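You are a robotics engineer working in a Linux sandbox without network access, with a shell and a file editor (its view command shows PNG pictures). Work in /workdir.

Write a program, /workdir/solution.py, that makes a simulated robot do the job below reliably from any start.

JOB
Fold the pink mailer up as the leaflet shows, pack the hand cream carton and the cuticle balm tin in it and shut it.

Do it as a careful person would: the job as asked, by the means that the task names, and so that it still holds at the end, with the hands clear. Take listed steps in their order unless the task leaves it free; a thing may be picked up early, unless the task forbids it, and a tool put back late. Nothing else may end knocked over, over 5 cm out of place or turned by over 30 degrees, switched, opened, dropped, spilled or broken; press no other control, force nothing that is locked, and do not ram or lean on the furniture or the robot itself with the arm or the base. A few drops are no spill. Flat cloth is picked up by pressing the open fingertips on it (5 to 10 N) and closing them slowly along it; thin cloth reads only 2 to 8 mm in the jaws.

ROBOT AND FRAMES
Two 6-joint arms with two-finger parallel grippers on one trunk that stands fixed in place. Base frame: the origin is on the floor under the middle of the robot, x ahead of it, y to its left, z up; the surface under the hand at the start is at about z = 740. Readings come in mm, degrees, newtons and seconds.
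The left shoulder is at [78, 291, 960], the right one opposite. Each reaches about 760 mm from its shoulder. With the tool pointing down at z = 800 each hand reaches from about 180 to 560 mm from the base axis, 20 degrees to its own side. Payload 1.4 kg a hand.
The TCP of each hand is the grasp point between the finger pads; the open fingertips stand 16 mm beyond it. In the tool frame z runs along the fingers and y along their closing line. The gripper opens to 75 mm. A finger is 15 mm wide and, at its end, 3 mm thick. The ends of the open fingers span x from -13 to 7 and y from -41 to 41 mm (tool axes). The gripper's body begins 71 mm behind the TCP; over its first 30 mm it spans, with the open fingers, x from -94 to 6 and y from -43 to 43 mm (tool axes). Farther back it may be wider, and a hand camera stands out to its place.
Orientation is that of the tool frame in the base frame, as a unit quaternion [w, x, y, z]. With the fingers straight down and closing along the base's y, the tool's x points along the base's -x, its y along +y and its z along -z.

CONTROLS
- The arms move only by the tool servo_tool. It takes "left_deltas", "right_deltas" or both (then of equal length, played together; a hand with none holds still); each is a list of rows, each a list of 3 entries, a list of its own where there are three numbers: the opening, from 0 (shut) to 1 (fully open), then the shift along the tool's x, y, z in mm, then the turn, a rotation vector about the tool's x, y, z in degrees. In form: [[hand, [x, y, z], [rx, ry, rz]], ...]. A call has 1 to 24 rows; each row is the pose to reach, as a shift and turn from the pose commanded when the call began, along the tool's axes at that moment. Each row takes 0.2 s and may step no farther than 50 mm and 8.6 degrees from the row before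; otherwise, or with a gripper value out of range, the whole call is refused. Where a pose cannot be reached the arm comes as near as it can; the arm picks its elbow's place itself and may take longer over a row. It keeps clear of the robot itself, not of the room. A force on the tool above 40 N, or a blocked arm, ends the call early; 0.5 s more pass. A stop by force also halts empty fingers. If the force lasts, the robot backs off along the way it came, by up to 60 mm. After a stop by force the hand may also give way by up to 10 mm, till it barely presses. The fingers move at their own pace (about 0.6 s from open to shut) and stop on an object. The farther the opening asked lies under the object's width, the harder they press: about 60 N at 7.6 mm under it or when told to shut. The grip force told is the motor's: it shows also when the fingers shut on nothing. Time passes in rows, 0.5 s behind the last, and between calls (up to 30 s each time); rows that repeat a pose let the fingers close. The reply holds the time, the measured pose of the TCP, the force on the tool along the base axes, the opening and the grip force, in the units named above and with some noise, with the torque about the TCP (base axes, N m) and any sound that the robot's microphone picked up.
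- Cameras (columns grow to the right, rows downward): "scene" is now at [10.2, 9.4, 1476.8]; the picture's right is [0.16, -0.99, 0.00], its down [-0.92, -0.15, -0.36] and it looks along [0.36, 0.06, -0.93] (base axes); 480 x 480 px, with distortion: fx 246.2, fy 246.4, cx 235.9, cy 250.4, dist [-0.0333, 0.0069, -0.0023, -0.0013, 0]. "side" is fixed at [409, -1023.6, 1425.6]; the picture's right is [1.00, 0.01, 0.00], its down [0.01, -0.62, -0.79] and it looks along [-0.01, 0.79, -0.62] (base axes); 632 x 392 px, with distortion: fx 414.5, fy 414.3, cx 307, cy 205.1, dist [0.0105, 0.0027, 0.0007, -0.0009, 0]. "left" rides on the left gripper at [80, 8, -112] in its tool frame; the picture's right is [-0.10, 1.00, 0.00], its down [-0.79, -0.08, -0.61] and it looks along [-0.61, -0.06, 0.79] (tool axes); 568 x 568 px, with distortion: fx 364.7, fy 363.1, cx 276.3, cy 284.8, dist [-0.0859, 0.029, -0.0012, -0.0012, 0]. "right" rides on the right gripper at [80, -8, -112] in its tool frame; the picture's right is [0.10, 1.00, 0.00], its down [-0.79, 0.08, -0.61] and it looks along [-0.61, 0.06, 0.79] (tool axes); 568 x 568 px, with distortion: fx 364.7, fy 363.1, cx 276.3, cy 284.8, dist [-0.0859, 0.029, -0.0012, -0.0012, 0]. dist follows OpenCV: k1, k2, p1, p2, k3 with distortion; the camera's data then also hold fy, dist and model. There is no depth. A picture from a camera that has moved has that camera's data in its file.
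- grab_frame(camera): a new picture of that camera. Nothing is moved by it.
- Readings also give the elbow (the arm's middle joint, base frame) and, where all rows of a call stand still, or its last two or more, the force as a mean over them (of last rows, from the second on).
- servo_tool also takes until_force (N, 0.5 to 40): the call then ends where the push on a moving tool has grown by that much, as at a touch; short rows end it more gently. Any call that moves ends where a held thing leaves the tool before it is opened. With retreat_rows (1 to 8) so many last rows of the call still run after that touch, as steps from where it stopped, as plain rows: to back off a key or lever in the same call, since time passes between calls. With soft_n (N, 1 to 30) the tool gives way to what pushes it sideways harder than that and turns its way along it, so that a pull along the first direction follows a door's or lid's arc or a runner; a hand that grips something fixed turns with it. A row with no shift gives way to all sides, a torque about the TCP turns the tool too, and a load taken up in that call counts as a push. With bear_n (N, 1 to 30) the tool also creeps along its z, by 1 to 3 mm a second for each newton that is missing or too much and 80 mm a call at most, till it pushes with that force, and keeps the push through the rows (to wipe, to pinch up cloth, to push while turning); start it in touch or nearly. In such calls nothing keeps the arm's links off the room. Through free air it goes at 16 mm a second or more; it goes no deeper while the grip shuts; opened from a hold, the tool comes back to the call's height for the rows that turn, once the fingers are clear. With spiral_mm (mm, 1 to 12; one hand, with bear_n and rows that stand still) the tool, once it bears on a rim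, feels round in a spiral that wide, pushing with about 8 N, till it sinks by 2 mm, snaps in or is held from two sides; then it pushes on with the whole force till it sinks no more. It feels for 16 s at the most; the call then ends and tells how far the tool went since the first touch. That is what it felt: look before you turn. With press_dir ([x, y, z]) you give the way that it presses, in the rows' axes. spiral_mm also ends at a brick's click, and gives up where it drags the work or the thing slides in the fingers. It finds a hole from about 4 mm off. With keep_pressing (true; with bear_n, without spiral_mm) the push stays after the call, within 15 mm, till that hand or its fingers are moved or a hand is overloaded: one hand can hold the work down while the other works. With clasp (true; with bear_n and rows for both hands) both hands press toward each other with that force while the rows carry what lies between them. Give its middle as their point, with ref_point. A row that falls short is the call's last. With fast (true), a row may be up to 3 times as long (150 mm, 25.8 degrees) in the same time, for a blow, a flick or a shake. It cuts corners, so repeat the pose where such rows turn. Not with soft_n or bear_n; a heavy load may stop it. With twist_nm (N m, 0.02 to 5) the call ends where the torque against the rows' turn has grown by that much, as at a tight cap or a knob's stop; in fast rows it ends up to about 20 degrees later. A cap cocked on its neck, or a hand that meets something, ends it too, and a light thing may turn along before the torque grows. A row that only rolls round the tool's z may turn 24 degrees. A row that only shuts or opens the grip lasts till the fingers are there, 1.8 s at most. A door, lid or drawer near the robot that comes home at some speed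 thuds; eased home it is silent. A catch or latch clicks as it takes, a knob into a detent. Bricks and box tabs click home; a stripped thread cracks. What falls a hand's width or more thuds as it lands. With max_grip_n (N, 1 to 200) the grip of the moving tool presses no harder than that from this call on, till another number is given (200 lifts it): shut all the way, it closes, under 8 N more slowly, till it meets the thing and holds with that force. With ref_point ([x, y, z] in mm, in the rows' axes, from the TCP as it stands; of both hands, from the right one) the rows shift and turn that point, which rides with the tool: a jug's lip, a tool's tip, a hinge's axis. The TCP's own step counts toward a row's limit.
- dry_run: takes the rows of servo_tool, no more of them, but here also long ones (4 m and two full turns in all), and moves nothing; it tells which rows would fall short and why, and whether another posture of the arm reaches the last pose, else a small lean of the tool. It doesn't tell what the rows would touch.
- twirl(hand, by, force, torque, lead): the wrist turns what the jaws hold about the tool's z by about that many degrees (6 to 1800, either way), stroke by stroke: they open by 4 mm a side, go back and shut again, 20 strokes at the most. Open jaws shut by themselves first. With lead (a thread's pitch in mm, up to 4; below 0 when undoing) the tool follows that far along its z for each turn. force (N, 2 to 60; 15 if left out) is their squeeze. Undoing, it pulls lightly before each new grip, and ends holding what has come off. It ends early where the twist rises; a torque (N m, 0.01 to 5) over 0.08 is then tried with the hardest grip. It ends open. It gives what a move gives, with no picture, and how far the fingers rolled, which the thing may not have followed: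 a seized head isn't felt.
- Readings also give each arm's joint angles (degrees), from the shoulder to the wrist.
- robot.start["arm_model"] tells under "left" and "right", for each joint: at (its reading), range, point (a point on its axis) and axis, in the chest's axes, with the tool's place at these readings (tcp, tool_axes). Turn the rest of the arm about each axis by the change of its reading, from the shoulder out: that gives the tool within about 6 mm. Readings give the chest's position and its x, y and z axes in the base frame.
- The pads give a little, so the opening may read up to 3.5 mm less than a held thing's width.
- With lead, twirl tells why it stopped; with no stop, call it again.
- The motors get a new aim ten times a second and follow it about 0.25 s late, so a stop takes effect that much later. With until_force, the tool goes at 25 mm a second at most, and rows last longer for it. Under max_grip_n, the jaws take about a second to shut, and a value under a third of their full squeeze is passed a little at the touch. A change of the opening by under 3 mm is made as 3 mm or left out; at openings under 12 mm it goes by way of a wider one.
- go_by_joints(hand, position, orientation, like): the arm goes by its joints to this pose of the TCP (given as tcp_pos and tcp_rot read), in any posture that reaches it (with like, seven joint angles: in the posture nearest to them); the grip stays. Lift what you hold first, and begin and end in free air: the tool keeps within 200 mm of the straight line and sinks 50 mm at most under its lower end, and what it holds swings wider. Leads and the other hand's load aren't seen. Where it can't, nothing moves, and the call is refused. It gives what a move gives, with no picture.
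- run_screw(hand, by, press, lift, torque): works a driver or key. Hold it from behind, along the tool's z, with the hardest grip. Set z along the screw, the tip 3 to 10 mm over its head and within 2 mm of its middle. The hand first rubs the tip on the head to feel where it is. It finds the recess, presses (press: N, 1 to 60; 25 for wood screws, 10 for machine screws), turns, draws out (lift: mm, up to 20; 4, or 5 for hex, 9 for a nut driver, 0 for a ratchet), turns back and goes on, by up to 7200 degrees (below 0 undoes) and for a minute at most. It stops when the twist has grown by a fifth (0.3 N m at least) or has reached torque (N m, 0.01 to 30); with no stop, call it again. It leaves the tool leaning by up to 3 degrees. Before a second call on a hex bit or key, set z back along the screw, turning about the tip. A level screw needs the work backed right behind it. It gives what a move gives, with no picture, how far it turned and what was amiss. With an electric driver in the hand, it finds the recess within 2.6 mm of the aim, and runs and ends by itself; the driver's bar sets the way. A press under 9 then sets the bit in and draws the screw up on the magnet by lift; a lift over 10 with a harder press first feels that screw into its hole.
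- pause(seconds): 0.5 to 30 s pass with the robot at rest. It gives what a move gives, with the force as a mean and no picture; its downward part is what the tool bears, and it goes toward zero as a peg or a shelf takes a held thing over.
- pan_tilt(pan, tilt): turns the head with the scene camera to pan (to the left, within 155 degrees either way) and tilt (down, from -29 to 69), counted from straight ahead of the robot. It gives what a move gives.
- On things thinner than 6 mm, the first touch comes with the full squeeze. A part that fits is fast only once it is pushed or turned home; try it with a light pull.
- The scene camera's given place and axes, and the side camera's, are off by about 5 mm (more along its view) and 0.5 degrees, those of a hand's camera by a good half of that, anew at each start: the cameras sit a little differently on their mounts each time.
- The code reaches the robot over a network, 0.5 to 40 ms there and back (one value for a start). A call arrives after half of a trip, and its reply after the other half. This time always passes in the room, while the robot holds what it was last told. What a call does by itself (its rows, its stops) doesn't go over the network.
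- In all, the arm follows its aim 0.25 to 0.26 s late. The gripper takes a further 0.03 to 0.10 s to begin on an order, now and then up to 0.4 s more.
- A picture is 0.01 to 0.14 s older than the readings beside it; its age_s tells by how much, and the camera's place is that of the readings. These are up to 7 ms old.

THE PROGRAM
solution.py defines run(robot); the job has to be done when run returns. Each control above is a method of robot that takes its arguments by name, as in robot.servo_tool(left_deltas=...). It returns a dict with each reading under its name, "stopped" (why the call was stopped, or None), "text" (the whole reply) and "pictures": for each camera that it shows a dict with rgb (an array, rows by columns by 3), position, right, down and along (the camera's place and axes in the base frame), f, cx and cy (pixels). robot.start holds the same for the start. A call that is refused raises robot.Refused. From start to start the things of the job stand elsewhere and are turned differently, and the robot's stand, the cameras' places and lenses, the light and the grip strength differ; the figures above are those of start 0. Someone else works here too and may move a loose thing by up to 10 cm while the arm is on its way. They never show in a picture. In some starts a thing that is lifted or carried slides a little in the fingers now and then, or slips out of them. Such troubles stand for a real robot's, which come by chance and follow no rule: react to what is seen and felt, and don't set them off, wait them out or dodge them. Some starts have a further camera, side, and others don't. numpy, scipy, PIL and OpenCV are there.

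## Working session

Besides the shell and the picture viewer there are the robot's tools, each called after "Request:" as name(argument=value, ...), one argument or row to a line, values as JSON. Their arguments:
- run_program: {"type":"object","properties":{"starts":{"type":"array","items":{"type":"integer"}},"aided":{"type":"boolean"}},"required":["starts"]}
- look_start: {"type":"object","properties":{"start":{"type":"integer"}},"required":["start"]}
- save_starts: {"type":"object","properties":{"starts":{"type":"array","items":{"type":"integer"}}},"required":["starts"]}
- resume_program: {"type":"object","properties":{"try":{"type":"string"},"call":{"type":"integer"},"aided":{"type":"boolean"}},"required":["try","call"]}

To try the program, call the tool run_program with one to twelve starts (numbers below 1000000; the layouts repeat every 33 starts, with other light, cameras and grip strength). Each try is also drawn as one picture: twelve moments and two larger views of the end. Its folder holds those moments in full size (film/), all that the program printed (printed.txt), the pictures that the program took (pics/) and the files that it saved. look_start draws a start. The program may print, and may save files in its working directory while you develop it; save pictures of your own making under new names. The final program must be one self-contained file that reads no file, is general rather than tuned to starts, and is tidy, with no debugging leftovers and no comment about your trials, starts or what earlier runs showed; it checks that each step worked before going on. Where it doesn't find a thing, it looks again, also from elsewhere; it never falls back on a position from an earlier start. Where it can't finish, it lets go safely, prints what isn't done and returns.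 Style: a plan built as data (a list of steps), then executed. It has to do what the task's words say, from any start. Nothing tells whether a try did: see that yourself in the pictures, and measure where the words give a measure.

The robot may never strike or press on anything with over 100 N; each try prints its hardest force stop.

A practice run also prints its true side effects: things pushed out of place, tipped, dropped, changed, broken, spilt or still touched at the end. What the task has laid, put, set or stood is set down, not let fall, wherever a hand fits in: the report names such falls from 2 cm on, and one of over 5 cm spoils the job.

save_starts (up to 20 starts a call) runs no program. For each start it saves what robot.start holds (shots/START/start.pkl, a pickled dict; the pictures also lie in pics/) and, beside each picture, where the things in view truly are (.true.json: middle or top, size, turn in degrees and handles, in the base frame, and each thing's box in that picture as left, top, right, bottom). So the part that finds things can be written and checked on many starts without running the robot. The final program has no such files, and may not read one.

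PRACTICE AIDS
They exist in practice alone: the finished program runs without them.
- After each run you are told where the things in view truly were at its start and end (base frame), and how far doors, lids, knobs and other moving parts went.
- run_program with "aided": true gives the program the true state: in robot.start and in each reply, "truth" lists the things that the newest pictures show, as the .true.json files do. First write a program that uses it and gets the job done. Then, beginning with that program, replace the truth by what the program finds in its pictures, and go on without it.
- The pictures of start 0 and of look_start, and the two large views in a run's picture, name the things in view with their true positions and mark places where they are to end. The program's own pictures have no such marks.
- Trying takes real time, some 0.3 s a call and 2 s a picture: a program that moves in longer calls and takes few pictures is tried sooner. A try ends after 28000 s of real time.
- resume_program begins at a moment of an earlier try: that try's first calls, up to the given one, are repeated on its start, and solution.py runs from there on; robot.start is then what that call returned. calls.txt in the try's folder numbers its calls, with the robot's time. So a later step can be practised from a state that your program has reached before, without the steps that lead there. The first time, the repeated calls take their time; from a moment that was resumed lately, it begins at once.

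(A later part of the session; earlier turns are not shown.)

```bash
cd /workdir && for d in runs/104_start*; do echo $d; grep ' look ' $d/log.txt | tail -1 | cut -c1-330; done; grep -h '!!' runs/104*/log.txt | cut -c1-200
```

```text
runs/104_start101
629   look 1.4s  [442.5   8.7 271. ] err[-0.2 -0.2 -0. ] front=89 back~91 lid=92 tuck~90 LFE=90 LBE=90 LW=95(+4) LO=90 LT=80(+6) LI=100(-6) RFE=90 RBE~90 RW=95(+6) RO=90 RT=92(-6) RI=87(+7)
runs/104_start103
646   look 1.3s  [434.4  33.  266.8] err[-0.7  0.6  0.7] front~89 back~91 lid=92(+3) tuck~90 LFE=90 LBE=90 LW=98(+3) LO=90 LT=90(-4) LI=90(+4) RFE=90 RBE=90 RW=94(+4) RO=90 RT=93(-7) RI=87(+7)
runs/104_start71
623   look 1.4s  [441.2  16.3 -88.1] err[ 1.   0.1 -0.3] front~89 back~91 lid~93 tuck~90 LFE=90 LBE=90 LW=93 LO=90 LT=85 LI=95 RFE=90 RBE=90 RW=97(+4) RO=90 RT=92(-6) RI=87(+7)
runs/104_start72
629   look 1.4s  [437.7   5.4 269.8] err[-0.8  0.4  0.4] front~89 back~92 lid~86 tuck~88 LFE=90 LBE=90 LW=97 LO=90 LT=83(+3) LI=96 RFE=90 RBE=90 RW=96(+4) RO=90 RT=90(-4) RI=89(+5)
runs/104_start73
769   look 1.2s  [455.1   0.2 -88.6] err[ 1.   1.1 -0.2] front~89 back~91 lid~93 tuck~90 LFE=90 LBE=90 LW=96(+5) LO=90 LT=90(-4) LI=89(+5) RFE=90 RBE=90 RW=94(+8) RO=90 RT=93(-7) RI=86(+8)
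runs/104_start74
636   look 1.3s  [440.2   7.  270.6] err[-0.1 -0.3  0.1] front~89 back~91 lid~86 tuck~88 LFE=90 LBE=90 LW=96(+3) LO=90 LT=93(-7) LI=87(+7) RFE=90 RBE=90 RW=98(+6) RO=90 RT=93(-7) RI=86(+8)
runs/104_start75
652   look 1.4s  [443.8  15.4 268. ] err[-1.5  1.2  0.6] front~89 back~92 lid=92 tuck~90 LFE=90 LBE=90 LW=97(+3) LO=90 LT=92(-6) LI=88(+6) RFE=90 RBE=90 RW=96(+3) RO=90 RT=90(-4) RI=90(+4)
runs/104_start82
595   look 1.4s  [439.7 -13.  273.2] err[ 1.5  0.2 -0.2] front~89 back~91 lid~93 tuck~90 LFE=90 LBE=90 LW=95 LO=90 LT=79(+7) LI=100(-6) RFE=90 RBE=90 RW=95(+4) RO=90 RT=91(-5) RI=88(+6)
runs/104_start84
676   look 1.3s  [440.4 -14.3 270.1] err[ 0.1  0.2 -0.2] front~89 back~91 lid~92 tuck~90 LFE=90 LBE=90 LW=97 LO=90 LT=92(-6) LI=87(+7) RFE=90 RBE=90 RW=92 RO=90 RT=92(-6) RI=88(+6)
runs/104_start88
635   look 1.3s  [440.2  25.3 272.8] err[ 0.8 -0.4 -0.4] front~89 back~91 lid=92 tuck~90 LFE=90 LBE=90 LW=96(+3) LO=90 LT=92(-6) LI=87(+7) RFE=90 RBE=90 RW=93(+3) RO=90 RT=93(-7) RI=86(+8)
runs/104_start93
647   look 1.3s  [455.7  11.1 -89.3] err[ 0.3 -0.4  0.6] front~89 back~91 lid~93 tuck~90 LFE=90 LBE=90 LW=95 LO=90 LT=88 LI=91(+3) RFE=90 RBE=90 RW=98(+3) RO=90 RT=92(-6) RI=87(+7)
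runs/104_start99
715   look 1.4s  [435.2   8.7 267.4] err[-1.3 -1.3  0.1] front~89 back~92 lid~94 tuck~90 LFE=90 LBE=90 LW=98(+4) LO=90 LT=89(-3) LI=91(+3) RFE=90 RBE=90 RW=98(+5) RO=90 RT=93(-7) RI=86(+8)
403   !! ['stopped in row 1 (left hand): the held thing left the tool; the commanded pose is now the measured one'] seat_tabs:7 F 1 1
408   !! ['heard: click, click'] seat_tabs:7 F 28 1
431   !! ['stopped in row 2 (right hand): the held thing left the tool; the commanded pose is now the measured one'] seat_tabs:7 F 1 1
434   !! ['stopped in row 5 (right hand): the held thing left the tool; the commanded pose is now the measured one'] seat_tabs:7 F 1 0
439   !! ['heard: click, click'] seat_tabs:7 F 1 26
173   !! ['stopped in row 14 (right hand): the held thing left the tool; the commanded pose is now the measured one'] lift_flap:24 F 0 2
415   !! ['stopped in row 2 (left hand): the held thing left the tool; the commanded pose is now the measured one'] let_go:2 F 1 1
420   !! ['stopped in row 4 (left hand): the held thing left the tool; the commanded pose is now the measured one'] seat_tabs:7 F 1 1
425   !! ['heard: click, click'] seat_tabs:7 F 27 1
445   !! ['stopped in row 5 (right hand): the held thing left the tool; the commanded pose is now the measured one'] let_go:2 F 2 3
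450   !! ['stopped in row 1 (right hand): the held thing left the tool; the commanded pose is now the measured one'] seat_tabs:7 F 1 1
455   !! ['heard: click, click'] seat_tabs:7 F 1 27
180   !! ['stopped in row 15 (left hand): the held thing left the tool; the commanded pose is now the measured one'] lift_flap:24 F 2 1
412   !! ['stopped in row 1 (left hand): the held thing left the tool; the commanded pose is now the measured one'] seat_tabs:7 F 1 1
419   !! ['heard: click, click'] seat_tabs:7 F 25 0
444   !! ['stopped in row 2 (right hand): the held thing left the tool; the commanded pose is now the measured one'] seat_tabs:7 F 1 1
447   !! ['stopped in row 5 (right hand): the held thing left the tool; the commanded pose is now the measured one'] seat_tabs:7 F 1 1
452   !! ['heard: click, click'] seat_tabs:7 F 1 25
184   !! ['stopped in row 15 (right hand): the held thing left the tool; the commanded pose is now the measured one'] lift_flap:24 F 1 2
418   !! ['stopped in row 8 (left hand): the held thing left the tool; the commanded pose is now the measured one'] let_go:2 F 1 1
422   !! ['stopped in row 4 (left hand): the held thing left the tool; the commanded pose is now the measured one'] seat_tabs:4 F 1 1
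428   !! ['heard: click, click'] seat_tabs:7 F 25 0
446   !! ['stopped in row 4 (right hand): the held thing left the tool; the commanded pose is now the measured one'] seat_tabs:4 F 1 1
450   !! ['stopped in row 5 (right hand): the held thing left the tool; the commanded pose is now the measured one'] seat_tabs:7 F 1 2
455   !! ['heard: click, click'] seat_tabs:7 F 2 26
149   !! ['stopped in row 14 (right hand): the held thing left the tool; the commanded pose is now the measured one'] lift_flap:24 F 1 5
439   !! ['stopped in row 8 (left hand): the held thing left the tool; the commanded pose is now the measured one'] let_go:2 F 1 1
443   !! ['stopped in row 4 (left hand): the held thing left the tool; the commanded pose is now the measured one'] seat_tabs:4 F 1 1
449   !! ['heard: click, click'] seat_tabs:7 F 27 1
472   !! ['stopped in row 6 (right hand): the held thing left the tool; the commanded pose is now the measured one'] seat_tabs:7 F 0 5
477   !! ['heard: click, click'] seat_tabs:7 F 1 26
499   !! ['stopped in row 8 (left hand): the held thing left the tool; the commanded pose is now the measured one'] pack:8 F 3 1
589   !! ['stopped in row 7 (right hand): the held thing left the tool; the commanded pose is now the measured one'] pack:8 F 1 1
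156   !! ['stopped in row 14 (right hand): the held thing left the tool; the commanded pose is now the measured one'] lift_flap:24 F 1 1
400   !! ['stopped in row 3 (left hand): the held thing left the tool; the commanded pose is now the measured one'] seat_tabs:7 F 0 1
405   !! ['heard: click, click'] seat_tabs:7 F 26 1
430   !! ['stopped in row 2 (right hand): the held thing left the tool; the commanded pose is now the measured one'] seat_tabs:7 F 1 1
437   !! ['heard: click, click'] seat_tabs:7 F 1 27
160   !! ['stopped in row 17 (right hand): the held thing left the tool; the commanded pose is now the measured one'] lift_flap:24 F 1 4
175   !! ['stopped in row 14 (left hand): the held thing left the tool; the commanded pose is now the measured one'] lift_flap:24 F 3 1
176   !! ['stopped (left hand): the held thing left the tool; the commanded pose is now the measured one'] lift_flap:24 F 5 2
423   !! ['stopped in row 9 (left hand): the held thing left the tool; the commanded pose is now the measured one'] let_go:2 F 2 1
428   !! ['stopped in row 7 (left hand): the held thing left the tool; the commanded pose is now the measured one'] seat_tabs:7 F 5 0
436   !! ['heard: click, click'] seat_tabs:7 F 26 1
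463   !! ['stopped in row 6 (right hand): the held thing left the tool; the commanded pose is now the measured one'] seat_tabs:7 F 1 2
468   !! ['heard: click, click'] seat_tabs:7 F 1 26
156   !! ['stopped in row 21 (right hand): the held thing left the tool; the commanded pose is now the measured one'] lift_flap:24 F 2 2
390   !! ['stopped in row 1 (left hand): the held thing left the tool; the commanded pose is now the measured one'] seat_tabs:7 F 1 0
395   !! ['heard: click, click'] seat_tabs:7 F 25 1
415   !! ['stopped in row 1 (right hand): the held thing left the tool; the commanded pose is now the measured one'] seat_tabs:7 F 1 1
418   !! ['stopped in row 5 (right hand): the held thing left the tool; the commanded pose is now the measured one'] seat_tabs:7 F 1 2
423   !! ['heard: click, click'] seat_tabs:7 F 1 26
459   !! ['stopped in row 2 (left hand): the held thing left the tool; the commanded pose is now the measured one'] seat_tabs:7 F 1 2
468   !! ['heard: click, click'] seat_tabs:7 F 25 0
494   !! ['stopped in row 7 (right hand): the held thing left the tool; the commanded pose is now the measured one'] seat_tabs:7 F 1 2
499   !! ['heard: click, click'] seat_tabs:7 F 0 24
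126   !! ['stopped in row 13 (right hand): the held thing left the tool; the commanded pose is now the measured one'] lift_flap:24 F 1 2
245   !! ['stopped in row 12 (left hand): the force on the tool passed its limit at 40 N (the readings are from after the stop); the commanded pose is now the measured one'] lift_flap:24 F 1 1
419   !! ['stopped in row 10 (left hand): the held thing left the tool; the commanded pose is now the measured one'] let_go:2 F 1 1
423   !! ['stopped in row 4 (left hand): the held thing left the tool; the commanded pose is now the measured one'] seat_tabs:4 F 1 0
430   !! ['heard: click, click'] seat_tabs:7 F 24 1
448   !! ['stopped in row 8 (right hand): the held thing left the tool; the commanded pose is now the measured one'] let_go:2 F 2 2
452   !! ['stopped in row 4 (right hand): the held thing left the tool; the commanded pose is now the measured one'] seat_tabs:4 F 4 3
458   !! ['heard: click, click'] seat_tabs:7 F 1 25
412   !! ['stopped in row 11 (left hand): the held thing left the tool; the commanded pose is now the measured one'] let_go:2 F 2 1
416   !! ['stopped in row 4 (left hand): the held thing left the tool; the commanded pose is now the measured one'] seat_tabs:4 F 1 0
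426   !! ['heard: click, click'] seat_tabs:7 F 26 1
451   !! ['stopped in row 4 (right hand): the held thing left the tool; the commanded pose is now the measured one'] seat_tabs:4 F 1 1
452   !! ['stopped (right hand): the held thing left the tool; the commanded pose is now the measured one'] seat_tabs:4 F 1 2
457   !! ['heard: click, click'] seat_tabs:7 F 1 25
25   !! ["left hand out of reach, approached as far as the arm can: row 9 (row 9: the arm would meet the robot's body; short by 4.0 mm and 1.0 degrees)"] calibrate:-1115 F 4 2
143   !! ['stopped in row 4 (right hand): the force on the tool passed its limit at 40 N (the readings are from after the stop); the commanded pose is now the measured one'] drag_blank:13 F 1 1
444   !! ['stopped in row 1 (left hand): the held thing left the tool; the commanded pose is now the measured one'] seat_tabs:7 F 1 0
452   !! ['stopped in row 1 (left hand): the force on the tool passed its limit at 40 N (the readings are from after the stop); the commanded pose is now the measured one'] seat_tabs:7 F 5 1
461   !! ['heard: click, click'] seat_tabs:7 F 24 1
487   !! ['stopped in row 1 (right hand): the held thing left the tool; the commanded pose is now the measured one'] seat_tabs:7 F 2 0
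492   !! ['heard: click, click'] seat_tabs:7 F 1 26
508   !! ['stopped in row 5 (left hand): the held thing left the tool; the commanded pose is now the measured one'] pack:8 F 2 0
```

```bash
cd /workdir && cat src/a_geometry.py src/b_arms.py src/c_motion.py src/d_mailer.py
```

```text
"""Fold the pink mailer, pack the hand cream carton and the cuticle balm tin in it, and shut it.

Lengths are in mm, angles in degrees and forces in N. The mailer's own axes are u (to the right, seen from its
front), v (towards the lid) and z (up from the table). The mailer is tracked as rigid panels joined by creases.
PLAN, at the end of this file, lists the steps. Each is tried till its test, made on new pictures, is passed.
"""
import re
from collections import Counter, namedtuple
from contextlib import suppress
from functools import partial
from itertools import product

import cv2
import numpy as np
from scipy.spatial.transform import Rotation

# ============================================================================================================= geometry

TABLE = 740.0
UP = np.array([0.0, 0.0, 1.0])


class Trouble(Exception):
    """A step cannot go on as it was planned."""


def sin(angle):
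    return np.sin(np.radians(angle))


def cos(angle):
    return np.cos(np.radians(angle))


def wrap(angle):
    return (angle + 180) % 360 - 180


def length(v):
    return float(np.linalg.norm(v))


def unit(v):
    return np.asarray(v, float) / length(v)


def bearing(v):
    return np.degrees(np.arctan2(v[1], v[0]))


def heading(angle):
    return np.array([cos(angle), sin(angle), 0.0])


def skew(a):
    return np.array([[0, -a[2], a[1]], [a[2], 0, -a[0]], [-a[1], a[0], 0]])


def turn(axis, angle):
    k = skew(axis)
    return np.eye(3) + sin(angle) * k + (1 - cos(angle)) * k @ k


def from_rotvec(v):
    return Rotation.from_rotvec(v).as_matrix()


def to_rotvec(matrix):
    return Rotation.from_matrix(matrix).as_rotvec()


def angle_between(a, b):
    return np.degrees(length(to_rotvec(a.T @ b)))


def nearest_rotation(matrix):
    u, _, v = np.linalg.svd(matrix)
    return u @ v


def tool_axes(z, x):
    """The tool's axes with the fingers along z and the camera as nearly towards x as can be."""
    z = unit(z)
    x = unit(x - z * np.dot(x, z))
    return np.c_[x, np.cross(z, x), z]


class Frame:
    """Axes that stand on the table."""

    def __init__(self, origin, axes):
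        self.origin, self.axes = origin, axes

    def point(self, *p):
        return self.origin + self.axes @ p

    def vector(self, *v):
        return self.axes @ v

    def local(self, p):
        return (p - self.origin) @ self.axes

    def tool(self, z, x):
        return tool_axes(self.axes @ z, self.axes @ x)


def frame_at(pose):
    return Frame(np.array([pose[0], pose[1], TABLE]), turn(UP, pose[2]))


# ================================================================================================================= arms

HANDS = ('left', 'right')
OTHER = {'left': 'right', 'right': 'left'}
SIDE = {'left': -1, 'right': 1}                     # the sign of u on a hand's side, with the lid away from the robot
JOINTS = [0, 1, 3, 4, 5, 6]                         # of the seven readings, those that move
TIP = np.array([0, 0, 16.0])                        # from the TCP to the fingertips
STIFFNESS = np.array([80, 80, 80, 10, 10, 10.0])    # N m per radian
FRICTION = np.array([.24, .8, .5, .35, .42, .42])   # how far a joint trails its command
TRAIL = FRICTION + [.12, 0, 0, 0, 0, 0]             # the same, with the play of the first joint
BIAS = np.array([0, 0, -.1, 0, 0, 0])
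LEVER = 300.0                                       # turns of a camera are counted in mm at this distance

# What calibration finds: joint offsets, sag per N m, play, base shift, base tilt, camera shift, camera turn.
CAL_MEAN = np.r_[np.zeros(6), 0, .04, .06, .27, .27, 0, .12, .05, .05, .22, .15, .05, 0, 0, 0, 0, -.5, 0, np.zeros(6)]
CAL_SIGMA = np.r_[.8, .6, .6, 1.5, 1.5, 1.5, 1e-3, .03, .05, .15, .15, 1e-3, .07, .05, .05, .15, .15, .15,
                  1.5, 1.5, 1.5, .3, .7, .05, 3.5, 2.5, 4, .3, .3, .3]

# Points round the hand, from the fingertips in the tool's axes: camera, rails and wrist.
HAND_HULL = np.array([[80 + x, y, z - 128] for x in (-20, 20) for y in (-20, 20) for z in (-20, 20)]
                     + [[x, y, z] for x in (-94, 6) for y in (-50, 50) for z in (-80, -110)]
                     + [[x, y, -210] for x in (-84, -4) for y in (-40, 40)] + [[0, 0, 0]], float)
WRIST = np.array([-44, 0, -160.0])
SMALL_LEANS = np.radians(sorted(product((0, -4, 4), range(-12, 13, 2), [0]), key=lambda v: 3 * abs(v[0]) + abs(v[1])))


def clear_of_plate(tip, tool, margin=0):
    """Whether the hand keeps off the plate that the arms stand on."""
    hull = tip + HAND_HULL @ tool.T
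    return not ((hull[:, 0] < 168 + margin) & (hull[:, 2] < 852 + margin)).any()


def read_pose(readings, hand):
    w, x, y, z = readings[hand + '_tcp_rot']
    return np.array(readings[hand + '_tcp_pos']), Rotation.from_quat([x, y, z, w]).as_matrix()


def read_camera(picture):
    return np.array(picture['position']), nearest_rotation(np.c_[picture['right'], picture['down'], picture['along']])


class Arm:
    """One arm's kinematics: as its motors read them, and as they truly are."""

    def __init__(self, start, hand):
        model, chest, axes = start['arm_model'][hand], np.array(start['chest position']), np.array(start['chest axes'])
        self.at, self.range = np.array(model['at'])[JOINTS], np.array(model['range'])[JOINTS]
        self.points = np.array(model['point'])[JOINTS] @ axes + chest
        self.axes = np.array([unit(a) for a in np.array(model['axis'])[JOINTS]]) @ axes
        self.tcp, self.tool = model['tcp'] @ axes + chest, nearest_rotation((model['tool_axes'] @ axes).T)
        self.foot = self.points[0] * [1, 1, 0]
        self.cal = CAL_MEAN.copy()

    def chain(self, q):
        """The TCP, the tool's axes, and each joint's point and axis."""
        rot, shift, points, axes = np.eye(3), np.zeros(3), [], []
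        for point, axis, angle in zip(self.points, self.axes, q - self.at):
            points.append(rot @ point + shift)
            axes.append(rot @ axis)
            rot = rot @ turn(axis, angle)
            shift = points[-1] - rot @ point
        return rot @ self.tcp + shift, rot @ self.tool, np.array(points), np.array(axes)

    def pose(self, q):
        return self.chain(q)[:2]

    def clip(self, q, margin=.5):
        return np.clip(q, self.range[:, 0] + margin, self.range[:, 1] - margin)

    def inverse(self, tcp, tool, q, margin=0):
        for _ in range(40):
            p, rot, points, axes = self.chain(q)
            error = np.r_[tcp - p, 150 * to_rotvec(tool @ rot.T)]
            if length(error) < .05:
                break
            jac = np.r_[np.cross(axes, p - points).T, 150 * axes.T]
            step = np.degrees(np.linalg.solve(jac.T @ jac + 30 * np.eye(6), jac.T @ error))
            q = self.clip(q + step * min(1, 25 / np.abs(step).max()), margin)
        return q, length(error)

    def gravity(self, q):
        """The torque of the arm's own weight on each joint."""
        p, rot, points, axes = self.chain(q)
        centres = np.array([points[1:3].mean(0), points[2:4].mean(0), points[4], points[5], p + rot @ [-40, 0, -90]])
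        masses, torque = np.array([1.3, 1.0, .45, .4, .7]), np.zeros(6)
        for j in range(1, 6):
            moment = masses[j - 1:] @ (centres[j - 1:] - points[j])
            torque[j] = 9.81e-3 * (moment[0] * axes[j, 1] - moment[1] * axes[j, 0])
        return torque

    def true_chain(self, q, lag=0):
        """As chain, with offsets, sag and play; lag tells on which side of its play the first joint rests."""
        load, cal = self.gravity(q), self.cal
        play = np.r_[-lag, np.tanh(load[1:] / .1)]
        p, rot, points, axes = self.chain(q + cal[:6] + cal[6:12] * load + cal[12:18] * play)
        tilt, base = from_rotvec(np.radians(cal[21:24])), self.points[0]
        shift = base + cal[18:21] - tilt @ base
        return tilt @ p + shift, tilt @ rot, points @ tilt.T + shift, axes @ tilt.T, load, play

    def solve(self, tip, tool, q=None):
        """The readings at which the fingertips truly have this pose, with the elbow bent and the hand clear of the
        robot; None if there are none."""
        if q is None:
            q = np.array([-bearing(tip - self.foot), 45, 75, 45, 90, 0.0])
        tcp = tip - tool @ TIP
        q, error = self.inverse(tcp, tool, q)
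        for _ in range(2):
            (p, rot), (true_p, true_rot) = self.pose(q), self.true_chain(q)[:2]
            q, error = self.inverse(tcp + p - true_p, tool @ true_rot.T @ rot, q, 1.5)
        from_shoulder = np.linalg.norm(tip + HAND_HULL @ tool.T - self.chain(q)[2][1], axis=1).min()
        return q if error < 1 and q[2] > 30 and from_shoulder > 80 and clear_of_plate(tip, tool) else None

    def nearly(self, tip, tool, q=None):
        """As solve, but the tool leans a little if it has to; best about its closing line, so that both tips stay."""
        solutions = (self.solve(tip, tool @ from_rotvec(lean), q) for lean in SMALL_LEANS)
        return next((found for found in solutions if found is not None), None)

    def between(self, first, last, t):
        """A posture on the way from one to another, raised where the joints alone would let the hand dip."""
        q = first + (last - first) * t
        p, tool = self.pose(q)
        dip = (1 - t) * self.pose(first)[0][2] + t * self.pose(last)[0][2] - p[2]
        return self.inverse(p + dip * UP, tool, q, 1.5)[0] if dip > 1 else q

    def give(self, q, push):
        """How far the soft joints give way under a force and torque at the fingertips."""
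        p, rot, points, axes = self.chain(q)
        return np.degrees(np.c_[np.cross(axes, p + rot @ TIP - points) / 1000, axes] @ push / STIFFNESS)

    def camera(self, q, lag, mount):
        """The true place of the hand's camera, and how it changes with the calibration."""
        p, rot, points, axes, load, play = self.true_chain(q, lag)
        at = p + rot @ (mount[0] + self.cal[24:27])
        look = rot @ from_rotvec(np.radians(self.cal[27:30])) @ mount[1]
        degree, zero = np.pi / 180, np.zeros((3, 3))
        joints = np.r_[np.cross(axes, at - points).T, LEVER * axes.T] * degree
        tilt = np.r_[-skew(at - self.points[0]), LEVER * np.eye(3)] * degree
        return (at, look), np.c_[joints, joints * load, joints * play, np.r_[np.eye(3), zero], tilt,
                                 np.r_[rot, zero], np.r_[zero, LEVER * degree * rot]]

    def reach(self, p):
        return length((p - self.foot)[:2])

    def outward(self, p):
        return unit((p - self.foot) * [1, 1, 0])

    def radial(self, p, lean=None):
        """The tool at p with its camera towards the arm's foot and its tip leaning outwards."""
        lean = max(-10, (self.reach(p) - 375) / 5) if lean is None else lean
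        return tool_axes(self.outward(p) * sin(lean) - UP * cos(lean), -self.outward(p))

    def eased(self, p, tool):
        """The tool, leaned outwards as far as the wrist and the elbow need at p."""
        possible = []
        for lean in range(0, 70, 3):
            leaned = turn(np.cross(self.outward(p), UP), lean) @ tool
            q = self.solve(p, leaned)
            if q is not None and q[3] < 82 and q[2] > 38:
                return leaned
            possible += [leaned] * (q is not None)
        return possible[0] if possible else tool


# =============================================================================================================== motion

# A waypoint of the fingertips. What is left out stays as it is. push is the force (and torque) that the hand is to
# exert there, rows the least number of rows to take, and free makes the arm go there by its joints.
Way = namedtuple('Way', 'tip tool width push rows free', defaults=(None, None, None, None, 1, False))
NO_PUSH = np.zeros(3)


class Bot:
    """Moves the fingertips along waypoints, making up for the joints' softness and friction."""

    def __init__(self, robot):
        self.robot, self.readings = robot, dict(robot.start)
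        self.arm = {hand: Arm(robot.start, hand) for hand in HANDS}
        self.width = {hand: min(75, self.opening(hand)) for hand in HANDS}
        self.sent, self.sent_q, self.aim, self.aim_q, self.loaded_q, self.push, self.sense = ({} for _ in range(7))
        self.clicks, self.carrying = 0, None
        for hand in HANDS:
            self.sent[hand], self.sent_q[hand] = read_pose(self.readings, hand), self.joints(hand)
            self.take_over(hand)

    def take_over(self, hand):
        """Plan on from where the hand is."""
        self.aim_q[hand] = self.loaded_q[hand] = self.joints(hand)
        self.aim[hand], self.push[hand], self.sense[hand] = self.tip(hand), np.zeros(6), np.zeros(6)

    def rebase(self, hand):
        """Command the pose where the hand is. Rows count from the commanded pose, which a stop leaves unknown."""
        self.sent[hand], self.sent_q[hand] = read_pose(self.readings, hand), self.joints(hand)
        with suppress(Trouble):
            self.call('go_by_joints', hand=hand, position=self.readings[hand + '_tcp_pos'],
                      orientation=self.readings[hand + '_tcp_rot'], like=self.readings[hand + '_joint angles'])

    def restart(self, hands=HANDS):
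        for hand in hands:
            self.rebase(hand)
            self.take_over(hand)

    def call(self, control, **arguments):
        try:
            reply = getattr(self.robot, control)(**arguments)
        except self.robot.Refused as refusal:
            raise Trouble(f'{control} was refused: {refusal}')
        self.readings.update(reply)
        self.clicks += reply['text'].count('click')
        return reply

    def wait(self, seconds):
        self.call('pause', seconds=seconds)

    def opening(self, hand):
        return self.readings[hand + '_gripper_width']

    def joints(self, hand):
        """The joint angles, made finer than their readings by the TCP's pose."""
        rough = np.array(self.readings[hand + '_joint angles'])[JOINTS]
        return self.arm[hand].inverse(*read_pose(self.readings, hand), rough, margin=-5)[0]

    def posture(self, hand):
        q = self.joints(hand)
        return q, np.clip((self.sent_q[hand] - q)[0] / .15, -1, 1)

    def tip(self, hand):
        p, tool = self.arm[hand].true_chain(*self.posture(hand))[:2]
        return p + tool @ TIP, tool

    def via(self, hand, tip, tool, width=None):
        """A waypoint in free air, where the tool may lean as the wrist needs, and keep farther off the shoulder."""
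        arm = self.arm[hand]
        for shift in range(0, 70 if arm.reach(tip) < 280 else 1, 10):
            moved = tip + shift * arm.outward(tip)
            leaned = arm.eased(moved, tool)
            if arm.solve(moved - 5 * arm.outward(tip), leaned) is not None:
                break
        return Way(moved, leaned, width, NO_PUSH, free=True)

    def move(self, paths, step=30, grip=None):
        """Follow a list of waypoints with each hand named, side by side, in rows of at most `step` mm."""
        saved = [dict(d) for d in (self.aim, self.aim_q, self.loaded_q, self.push, self.sense, self.width)]
        rows = {hand: [] for hand in paths}
        try:
            for k in range(max(map(len, paths.values()))):
                ways = {hand: self.completed(hand, path[k] if k < len(path) else Way()) for hand, path in paths.items()}
                count = max(self.rows_needed(hand, way, step) for hand, way in ways.items())
                for hand, way in ways.items():
                    rows[hand] += self.rows_to(hand, way, count)
        except Trouble:
            self.aim, self.aim_q, self.loaded_q, self.push, self.sense, self.width = saved
            raise
        self.send(rows, **({} if grip is None else {'max_grip_n': grip}))

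    def completed(self, hand, way):
        now = (*self.aim[hand], self.width[hand], self.push[hand])
        tip, tool, width, push = (old if new is None else new for old, new in zip(now, way))
        return way._replace(tip=tip, tool=tool, width=width, push=np.r_[push, np.zeros(6 - len(push))])

    def landing(self, hand, way):
        """Whether the fingertips come down close to the table, so that they have to slow down."""
        return way.tip[2] < min(TABLE + 15, self.aim[hand][0][2] - 8)

    def rows_needed(self, hand, way, step):
        tip, tool = self.aim[hand]
        motion = max(length(way.tip - tip) / step, angle_between(tool, way.tool) / min(6, step / 3))
        motion = 1 + 2 * motion if self.landing(hand, way) else motion
        return max(way.rows, int(np.ceil(motion + length((way.push - self.push[hand])[:3]) / 5 - 1e-6)))

    def rows_to(self, hand, way, count):
        arm, rows = self.arm[hand], []
        (tip, tool), first, width, push = self.aim[hand], self.aim_q[hand], self.width[hand], self.push[hand]
        last = arm.nearly(way.tip, way.tool) if way.free else first
        for t in 1 - np.linspace(1, 0, count + 1)[1:] ** (2 if self.landing(hand, way) else 1):
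            aim = tip + (way.tip - tip) * t, tool @ from_rotvec(t * to_rotvec(tool.T @ way.tool))
            q = arm.between(first, last, t) if way.free and last is not None else arm.nearly(*aim, self.aim_q[hand])
            if q is None or last is None:
                raise Trouble(f'the {hand} hand cannot reach {way.tip.round()}')
            self.width[hand], self.push[hand] = width + (way.width - width) * t, push + (way.push - push) * t
            loaded = q + arm.give(q, self.push[hand])
            self.sense[hand] = np.clip(self.sense[hand] + (loaded - self.loaded_q[hand]) / .25, -1, 1)
            self.aim[hand], self.aim_q[hand], self.loaded_q[hand] = aim, q, loaded
            rows.append((arm.clip(loaded + BIAS + TRAIL * self.sense[hand]), self.width[hand]))
        return rows

    def within_limits(self, rows):
        """The rows, split where they step farther than servo_tool allows."""
        out, last = {hand: [] for hand in rows}, dict(self.sent_q)
        for row in zip(*rows.values()):
            ends = [(self.arm[hand].pose(last[hand]), self.arm[hand].pose(q)) for hand, (q, _) in zip(rows, row)]
            parts = 1 + int(max(max(length(a[0] - b[0]) / 46, angle_between(a[1], b[1]) / 8) for a, b in ends))
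            for hand, (q, width) in zip(rows, row):
                out[hand] += [(last[hand] + (q - last[hand]) * k / parts, width) for k in range(1, parts + 1)]
                last[hand] = q
        return out

    def deltas(self, hand, rows):
        """The rows as servo_tool takes them."""
        (tcp, tool), deltas = self.sent[hand], []
        for q, width in rows:
            self.sent[hand], self.sent_q[hand] = self.arm[hand].pose(q), q
            deltas.append([float(np.clip(width / 75, 0, 1)), ((self.sent[hand][0] - tcp) @ tool).tolist(),
                           np.degrees(to_rotvec(tool.T @ self.sent[hand][1])).tolist()])
        return deltas

    def send(self, rows, stops=3, **options):
        """Send rows of (joint angles, opening). A few stops that are part of the work do not end the move: those
        where a grip eases off a flap, and those where a hand that is to bear on something gets no farther."""
        while any(rows.values()):
            rows = self.within_limits(rows)
            deltas = {hand + '_deltas': self.deltas(hand, rows[hand][:24]) for hand in rows}
            reply, done = self.call('servo_tool', **deltas, **options), min(24, *map(len, rows.values()))
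            stop = reply['stopped'] or ''
            eased = 'left the tool' in stop
            bearing_on = 'blocked' in stop and any(hand in stop and self.push[hand].any() for hand in HANDS)
            if stop and (self.carrying or not stops or not (eased or bearing_on)):
                self.restart()
                raise Trouble(stop)
            for hand, short in re.findall(r'(left|right) hand out of reach.*?: rows? ([\d, -]+)', reply['text']):
                if hand in rows and str(done) in re.findall(r'\d+', short):
                    self.restart([hand])
                    raise Trouble(f'the {hand} hand fell short of its pose')
            if stop:
                done, stops = min([done, *map(int, re.findall(r'in row (\d+)', reply['text']))]) - eased, stops - 1
            rows = {hand: hand_rows[done:] for hand, hand_rows in rows.items()}
            if stop:
                self.resume([hand for hand in HANDS if not rows.get(hand) and self.push[hand].any()], stops)

    def resume(self, holding, stops):
        """After a stop, which slackens both hands, make those that hold the box bear down again, a little less."""
        rows = {hand: [(q, self.width[hand]) for q in np.linspace(self.joints(hand), self.sent_q[hand], 8)[1:-1]]
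                for hand in holding}
        for hand in HANDS:
            self.rebase(hand)
        self.send(rows, stops)

    def settle(self, hand):
        """Nudge the joints that friction has left short of their aim."""
        for _ in range(4):
            if length(self.tip(hand)[0] - self.aim[hand][0]) < 1.2:
                return
            q, lag = self.posture(hand)
            error, pull = self.aim_q[hand] - q, self.sent_q[hand] - q - BIAS
            error[0] += lag * self.arm[hand].cal[12]
            lead = np.where(error * pull > 0, np.maximum(np.abs(pull), .7 * FRICTION), .8 * FRICTION) * np.sign(error)
            off = np.abs(error) > [.08, .1, .12, .2, .2, .4]
            self.sense[hand] = np.where(off, np.sign(error), self.sense[hand])
            self.send({hand: [(np.where(off, q + error + lead + BIAS, self.sent_q[hand]), self.width[hand])]})


# =============================================================================================================== mailer

CARD = 3.0
WALL, LID, SIDE_WALL, RIDGE = 56.5, 109.5, 93.3, 163.1
TUCK = 229.2

Panel = namedtuple('Panel', 'parent hinge outward outline')


def arc(u, v, radius, first, last):
    return [(u + radius * cos(a), v + radius * sin(a)) for a in np.linspace(first, last, 4)]


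def mirrored(half):
    return half + [(-u, v) for u, v in half[::-1]]


def blank_panels():
    """The panels of the flat blank, each after the one that it hangs on."""
    panels = {
        'floor': Panel(None, None, None, mirrored([(SIDE_WALL, -WALL), (SIDE_WALL, WALL)])),
        'front': Panel('floor', (0, -WALL), (0, -1), mirrored(arc(0, -119, 10, 75, 0) + [(90, -119), (90, -WALL)])),
        'back': Panel('floor', (0, WALL), (0, 1), mirrored([(90, WALL), (90, TUCK - LID)])),
        'lid': Panel('back', (0, TUCK - LID), (0, 1), mirrored([(82, TUCK - LID), (82, TUCK)])),
        'tuck': Panel('lid', (0, TUCK), (0, 1), mirrored([(78, TUCK)] + arc(58, 265, 20, 0, 90)))}
    ear = [(90, 117), (118, 115.3), (142, 101.7), (142, 63.5), (138.5, 60), (90, 60)]
    wing = [(82, 121.5), (90, 122.5), (100, 126.2), (114.2, 137), (125.7, 151.2), (136, 169.5), (136, 203), (82, 221)]
    for hand, k in SIDE.items():
        for name, parent, outline in (
                ('front ear', 'front', [(u, -v) for u, v in ear]), ('back ear', 'back', ear), ('wing', 'lid', wing),
                ('outer', 'floor', [(SIDE_WALL, -58), (156.3, -58), (156.3, 58), (SIDE_WALL, 58)]),
                ('top', f'{hand} outer', [(156.3, -54), (RIDGE, -54), (RIDGE, 54), (156.3, 54)]),
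                ('inner', f'{hand} top', [(RIDGE, -54), (223, -51.5), (223, 51.5), (RIDGE, 54)])):
            panels[f'{hand} {name}'] = Panel(parent, (k * outline[0][0], 0), (k, 0), [(k * u, v) for u, v in outline])
    return {name: panel._replace(outline=np.array(panel.outline, float)) for name, panel in panels.items()}


PANELS = blank_panels()
CREASES = list(PANELS)[1:]
SLOT = {name: 3 + i for i, name in enumerate(CREASES)}      # a state is the floor's x, y and turn, then the creases


def changed(state, angles):
    state = state.copy()
    for name, angle in angles.items():
        state[SLOT[name]] = angle
    return state


def panel_frames(state):
    """Where each panel is: a frame that takes its points from the flat blank into the room."""
    frames = {'floor': frame_at(state)}
    for name in CREASES:
        panel = PANELS[name]
        parent, hinge = frames[panel.parent], np.array([*panel.hinge, CARD / 2])
        fold = turn([panel.outward[1], -panel.outward[0], 0], state[SLOT[name]])
        frames[name] = Frame(parent.point(*(hinge - fold @ hinge)), parent.axes @ fold)
    return frames


def panel_corners(state, z=CARD / 2):
    return [frame.origin + np.c_[panel.outline, np.full(len(panel.outline), z)] @ frame.axes.T
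            for panel, frame in zip(PANELS.values(), panel_frames(state).values())]


def rim_samples():
    """Points along the panels' edges: u, v, the outward normal, the panel, and whether the edge is a cut one."""
    samples = []
    for index, (name, panel) in enumerate(PANELS.items()):
        hinges = [p for p in PANELS.values() if p.parent and (p is panel or p.parent == name)]
        ring = panel.outline if cv2.contourArea(np.float32(panel.outline), True) > 0 else panel.outline[::-1]
        for a, b in zip(ring, np.roll(ring, -1, 0)):
            span, along = length(b - a) - 5, unit(b - a)
            cut = all(abs(np.dot((a + b) / 2 - p.hinge, p.outward)) > .5 for p in hinges)
            for s in np.linspace(0, span, int(span / 5) + 1) if span >= 1 else []:
                u, v = a + along * (s + 2.5)
                if not (abs(u) > 222 and 14 < abs(v) < 44):     # the tabs
                    samples.append([u, v, along[1], -along[0], index, cut])
    return np.array(samples)


RIM = rim_samples()


def placed(frames, points, index):
    """Points of the flat blank, each on the panel of that index, in the room."""
    axes, origins = np.array([f.axes for f in frames.values()]), np.array([f.origin for f in frames.values()])
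    return np.einsum('nij,nj->ni', axes[index], points) + origins[index]


def first_hit(frames, origin, rays, skip):
    """How far along each ray the first panel lies, leaving out the panel of index skip."""
    nearest = np.full(len(rays), np.inf)
    for index, (panel, frame) in enumerate(zip(PANELS.values(), frames.values())):
        start, along = frame.local(origin), rays @ frame.axes
        far = (np.array([[0], [CARD]]) - start[2]) / np.where(np.abs(along[:, 2]) < 1e-9, 1e-9, along[:, 2])
        u, v = ((start[i] + along[:, i] * far)[..., None] for i in (0, 1))
        (u0, v0), (u1, v1) = panel.outline.T, np.roll(panel.outline, -1, 0).T
        crossings = ((v0 > v) != (v1 > v)) & (u < u0 + (v - v0) * (u1 - u0) / (v1 - v0 + 1e-9))
        hit = (crossings.sum(-1) % 2 == 1) & (far > 0) & (skip != index)
        nearest = np.minimum(nearest, np.where(hit, far, np.inf).min(0))
    return nearest
```

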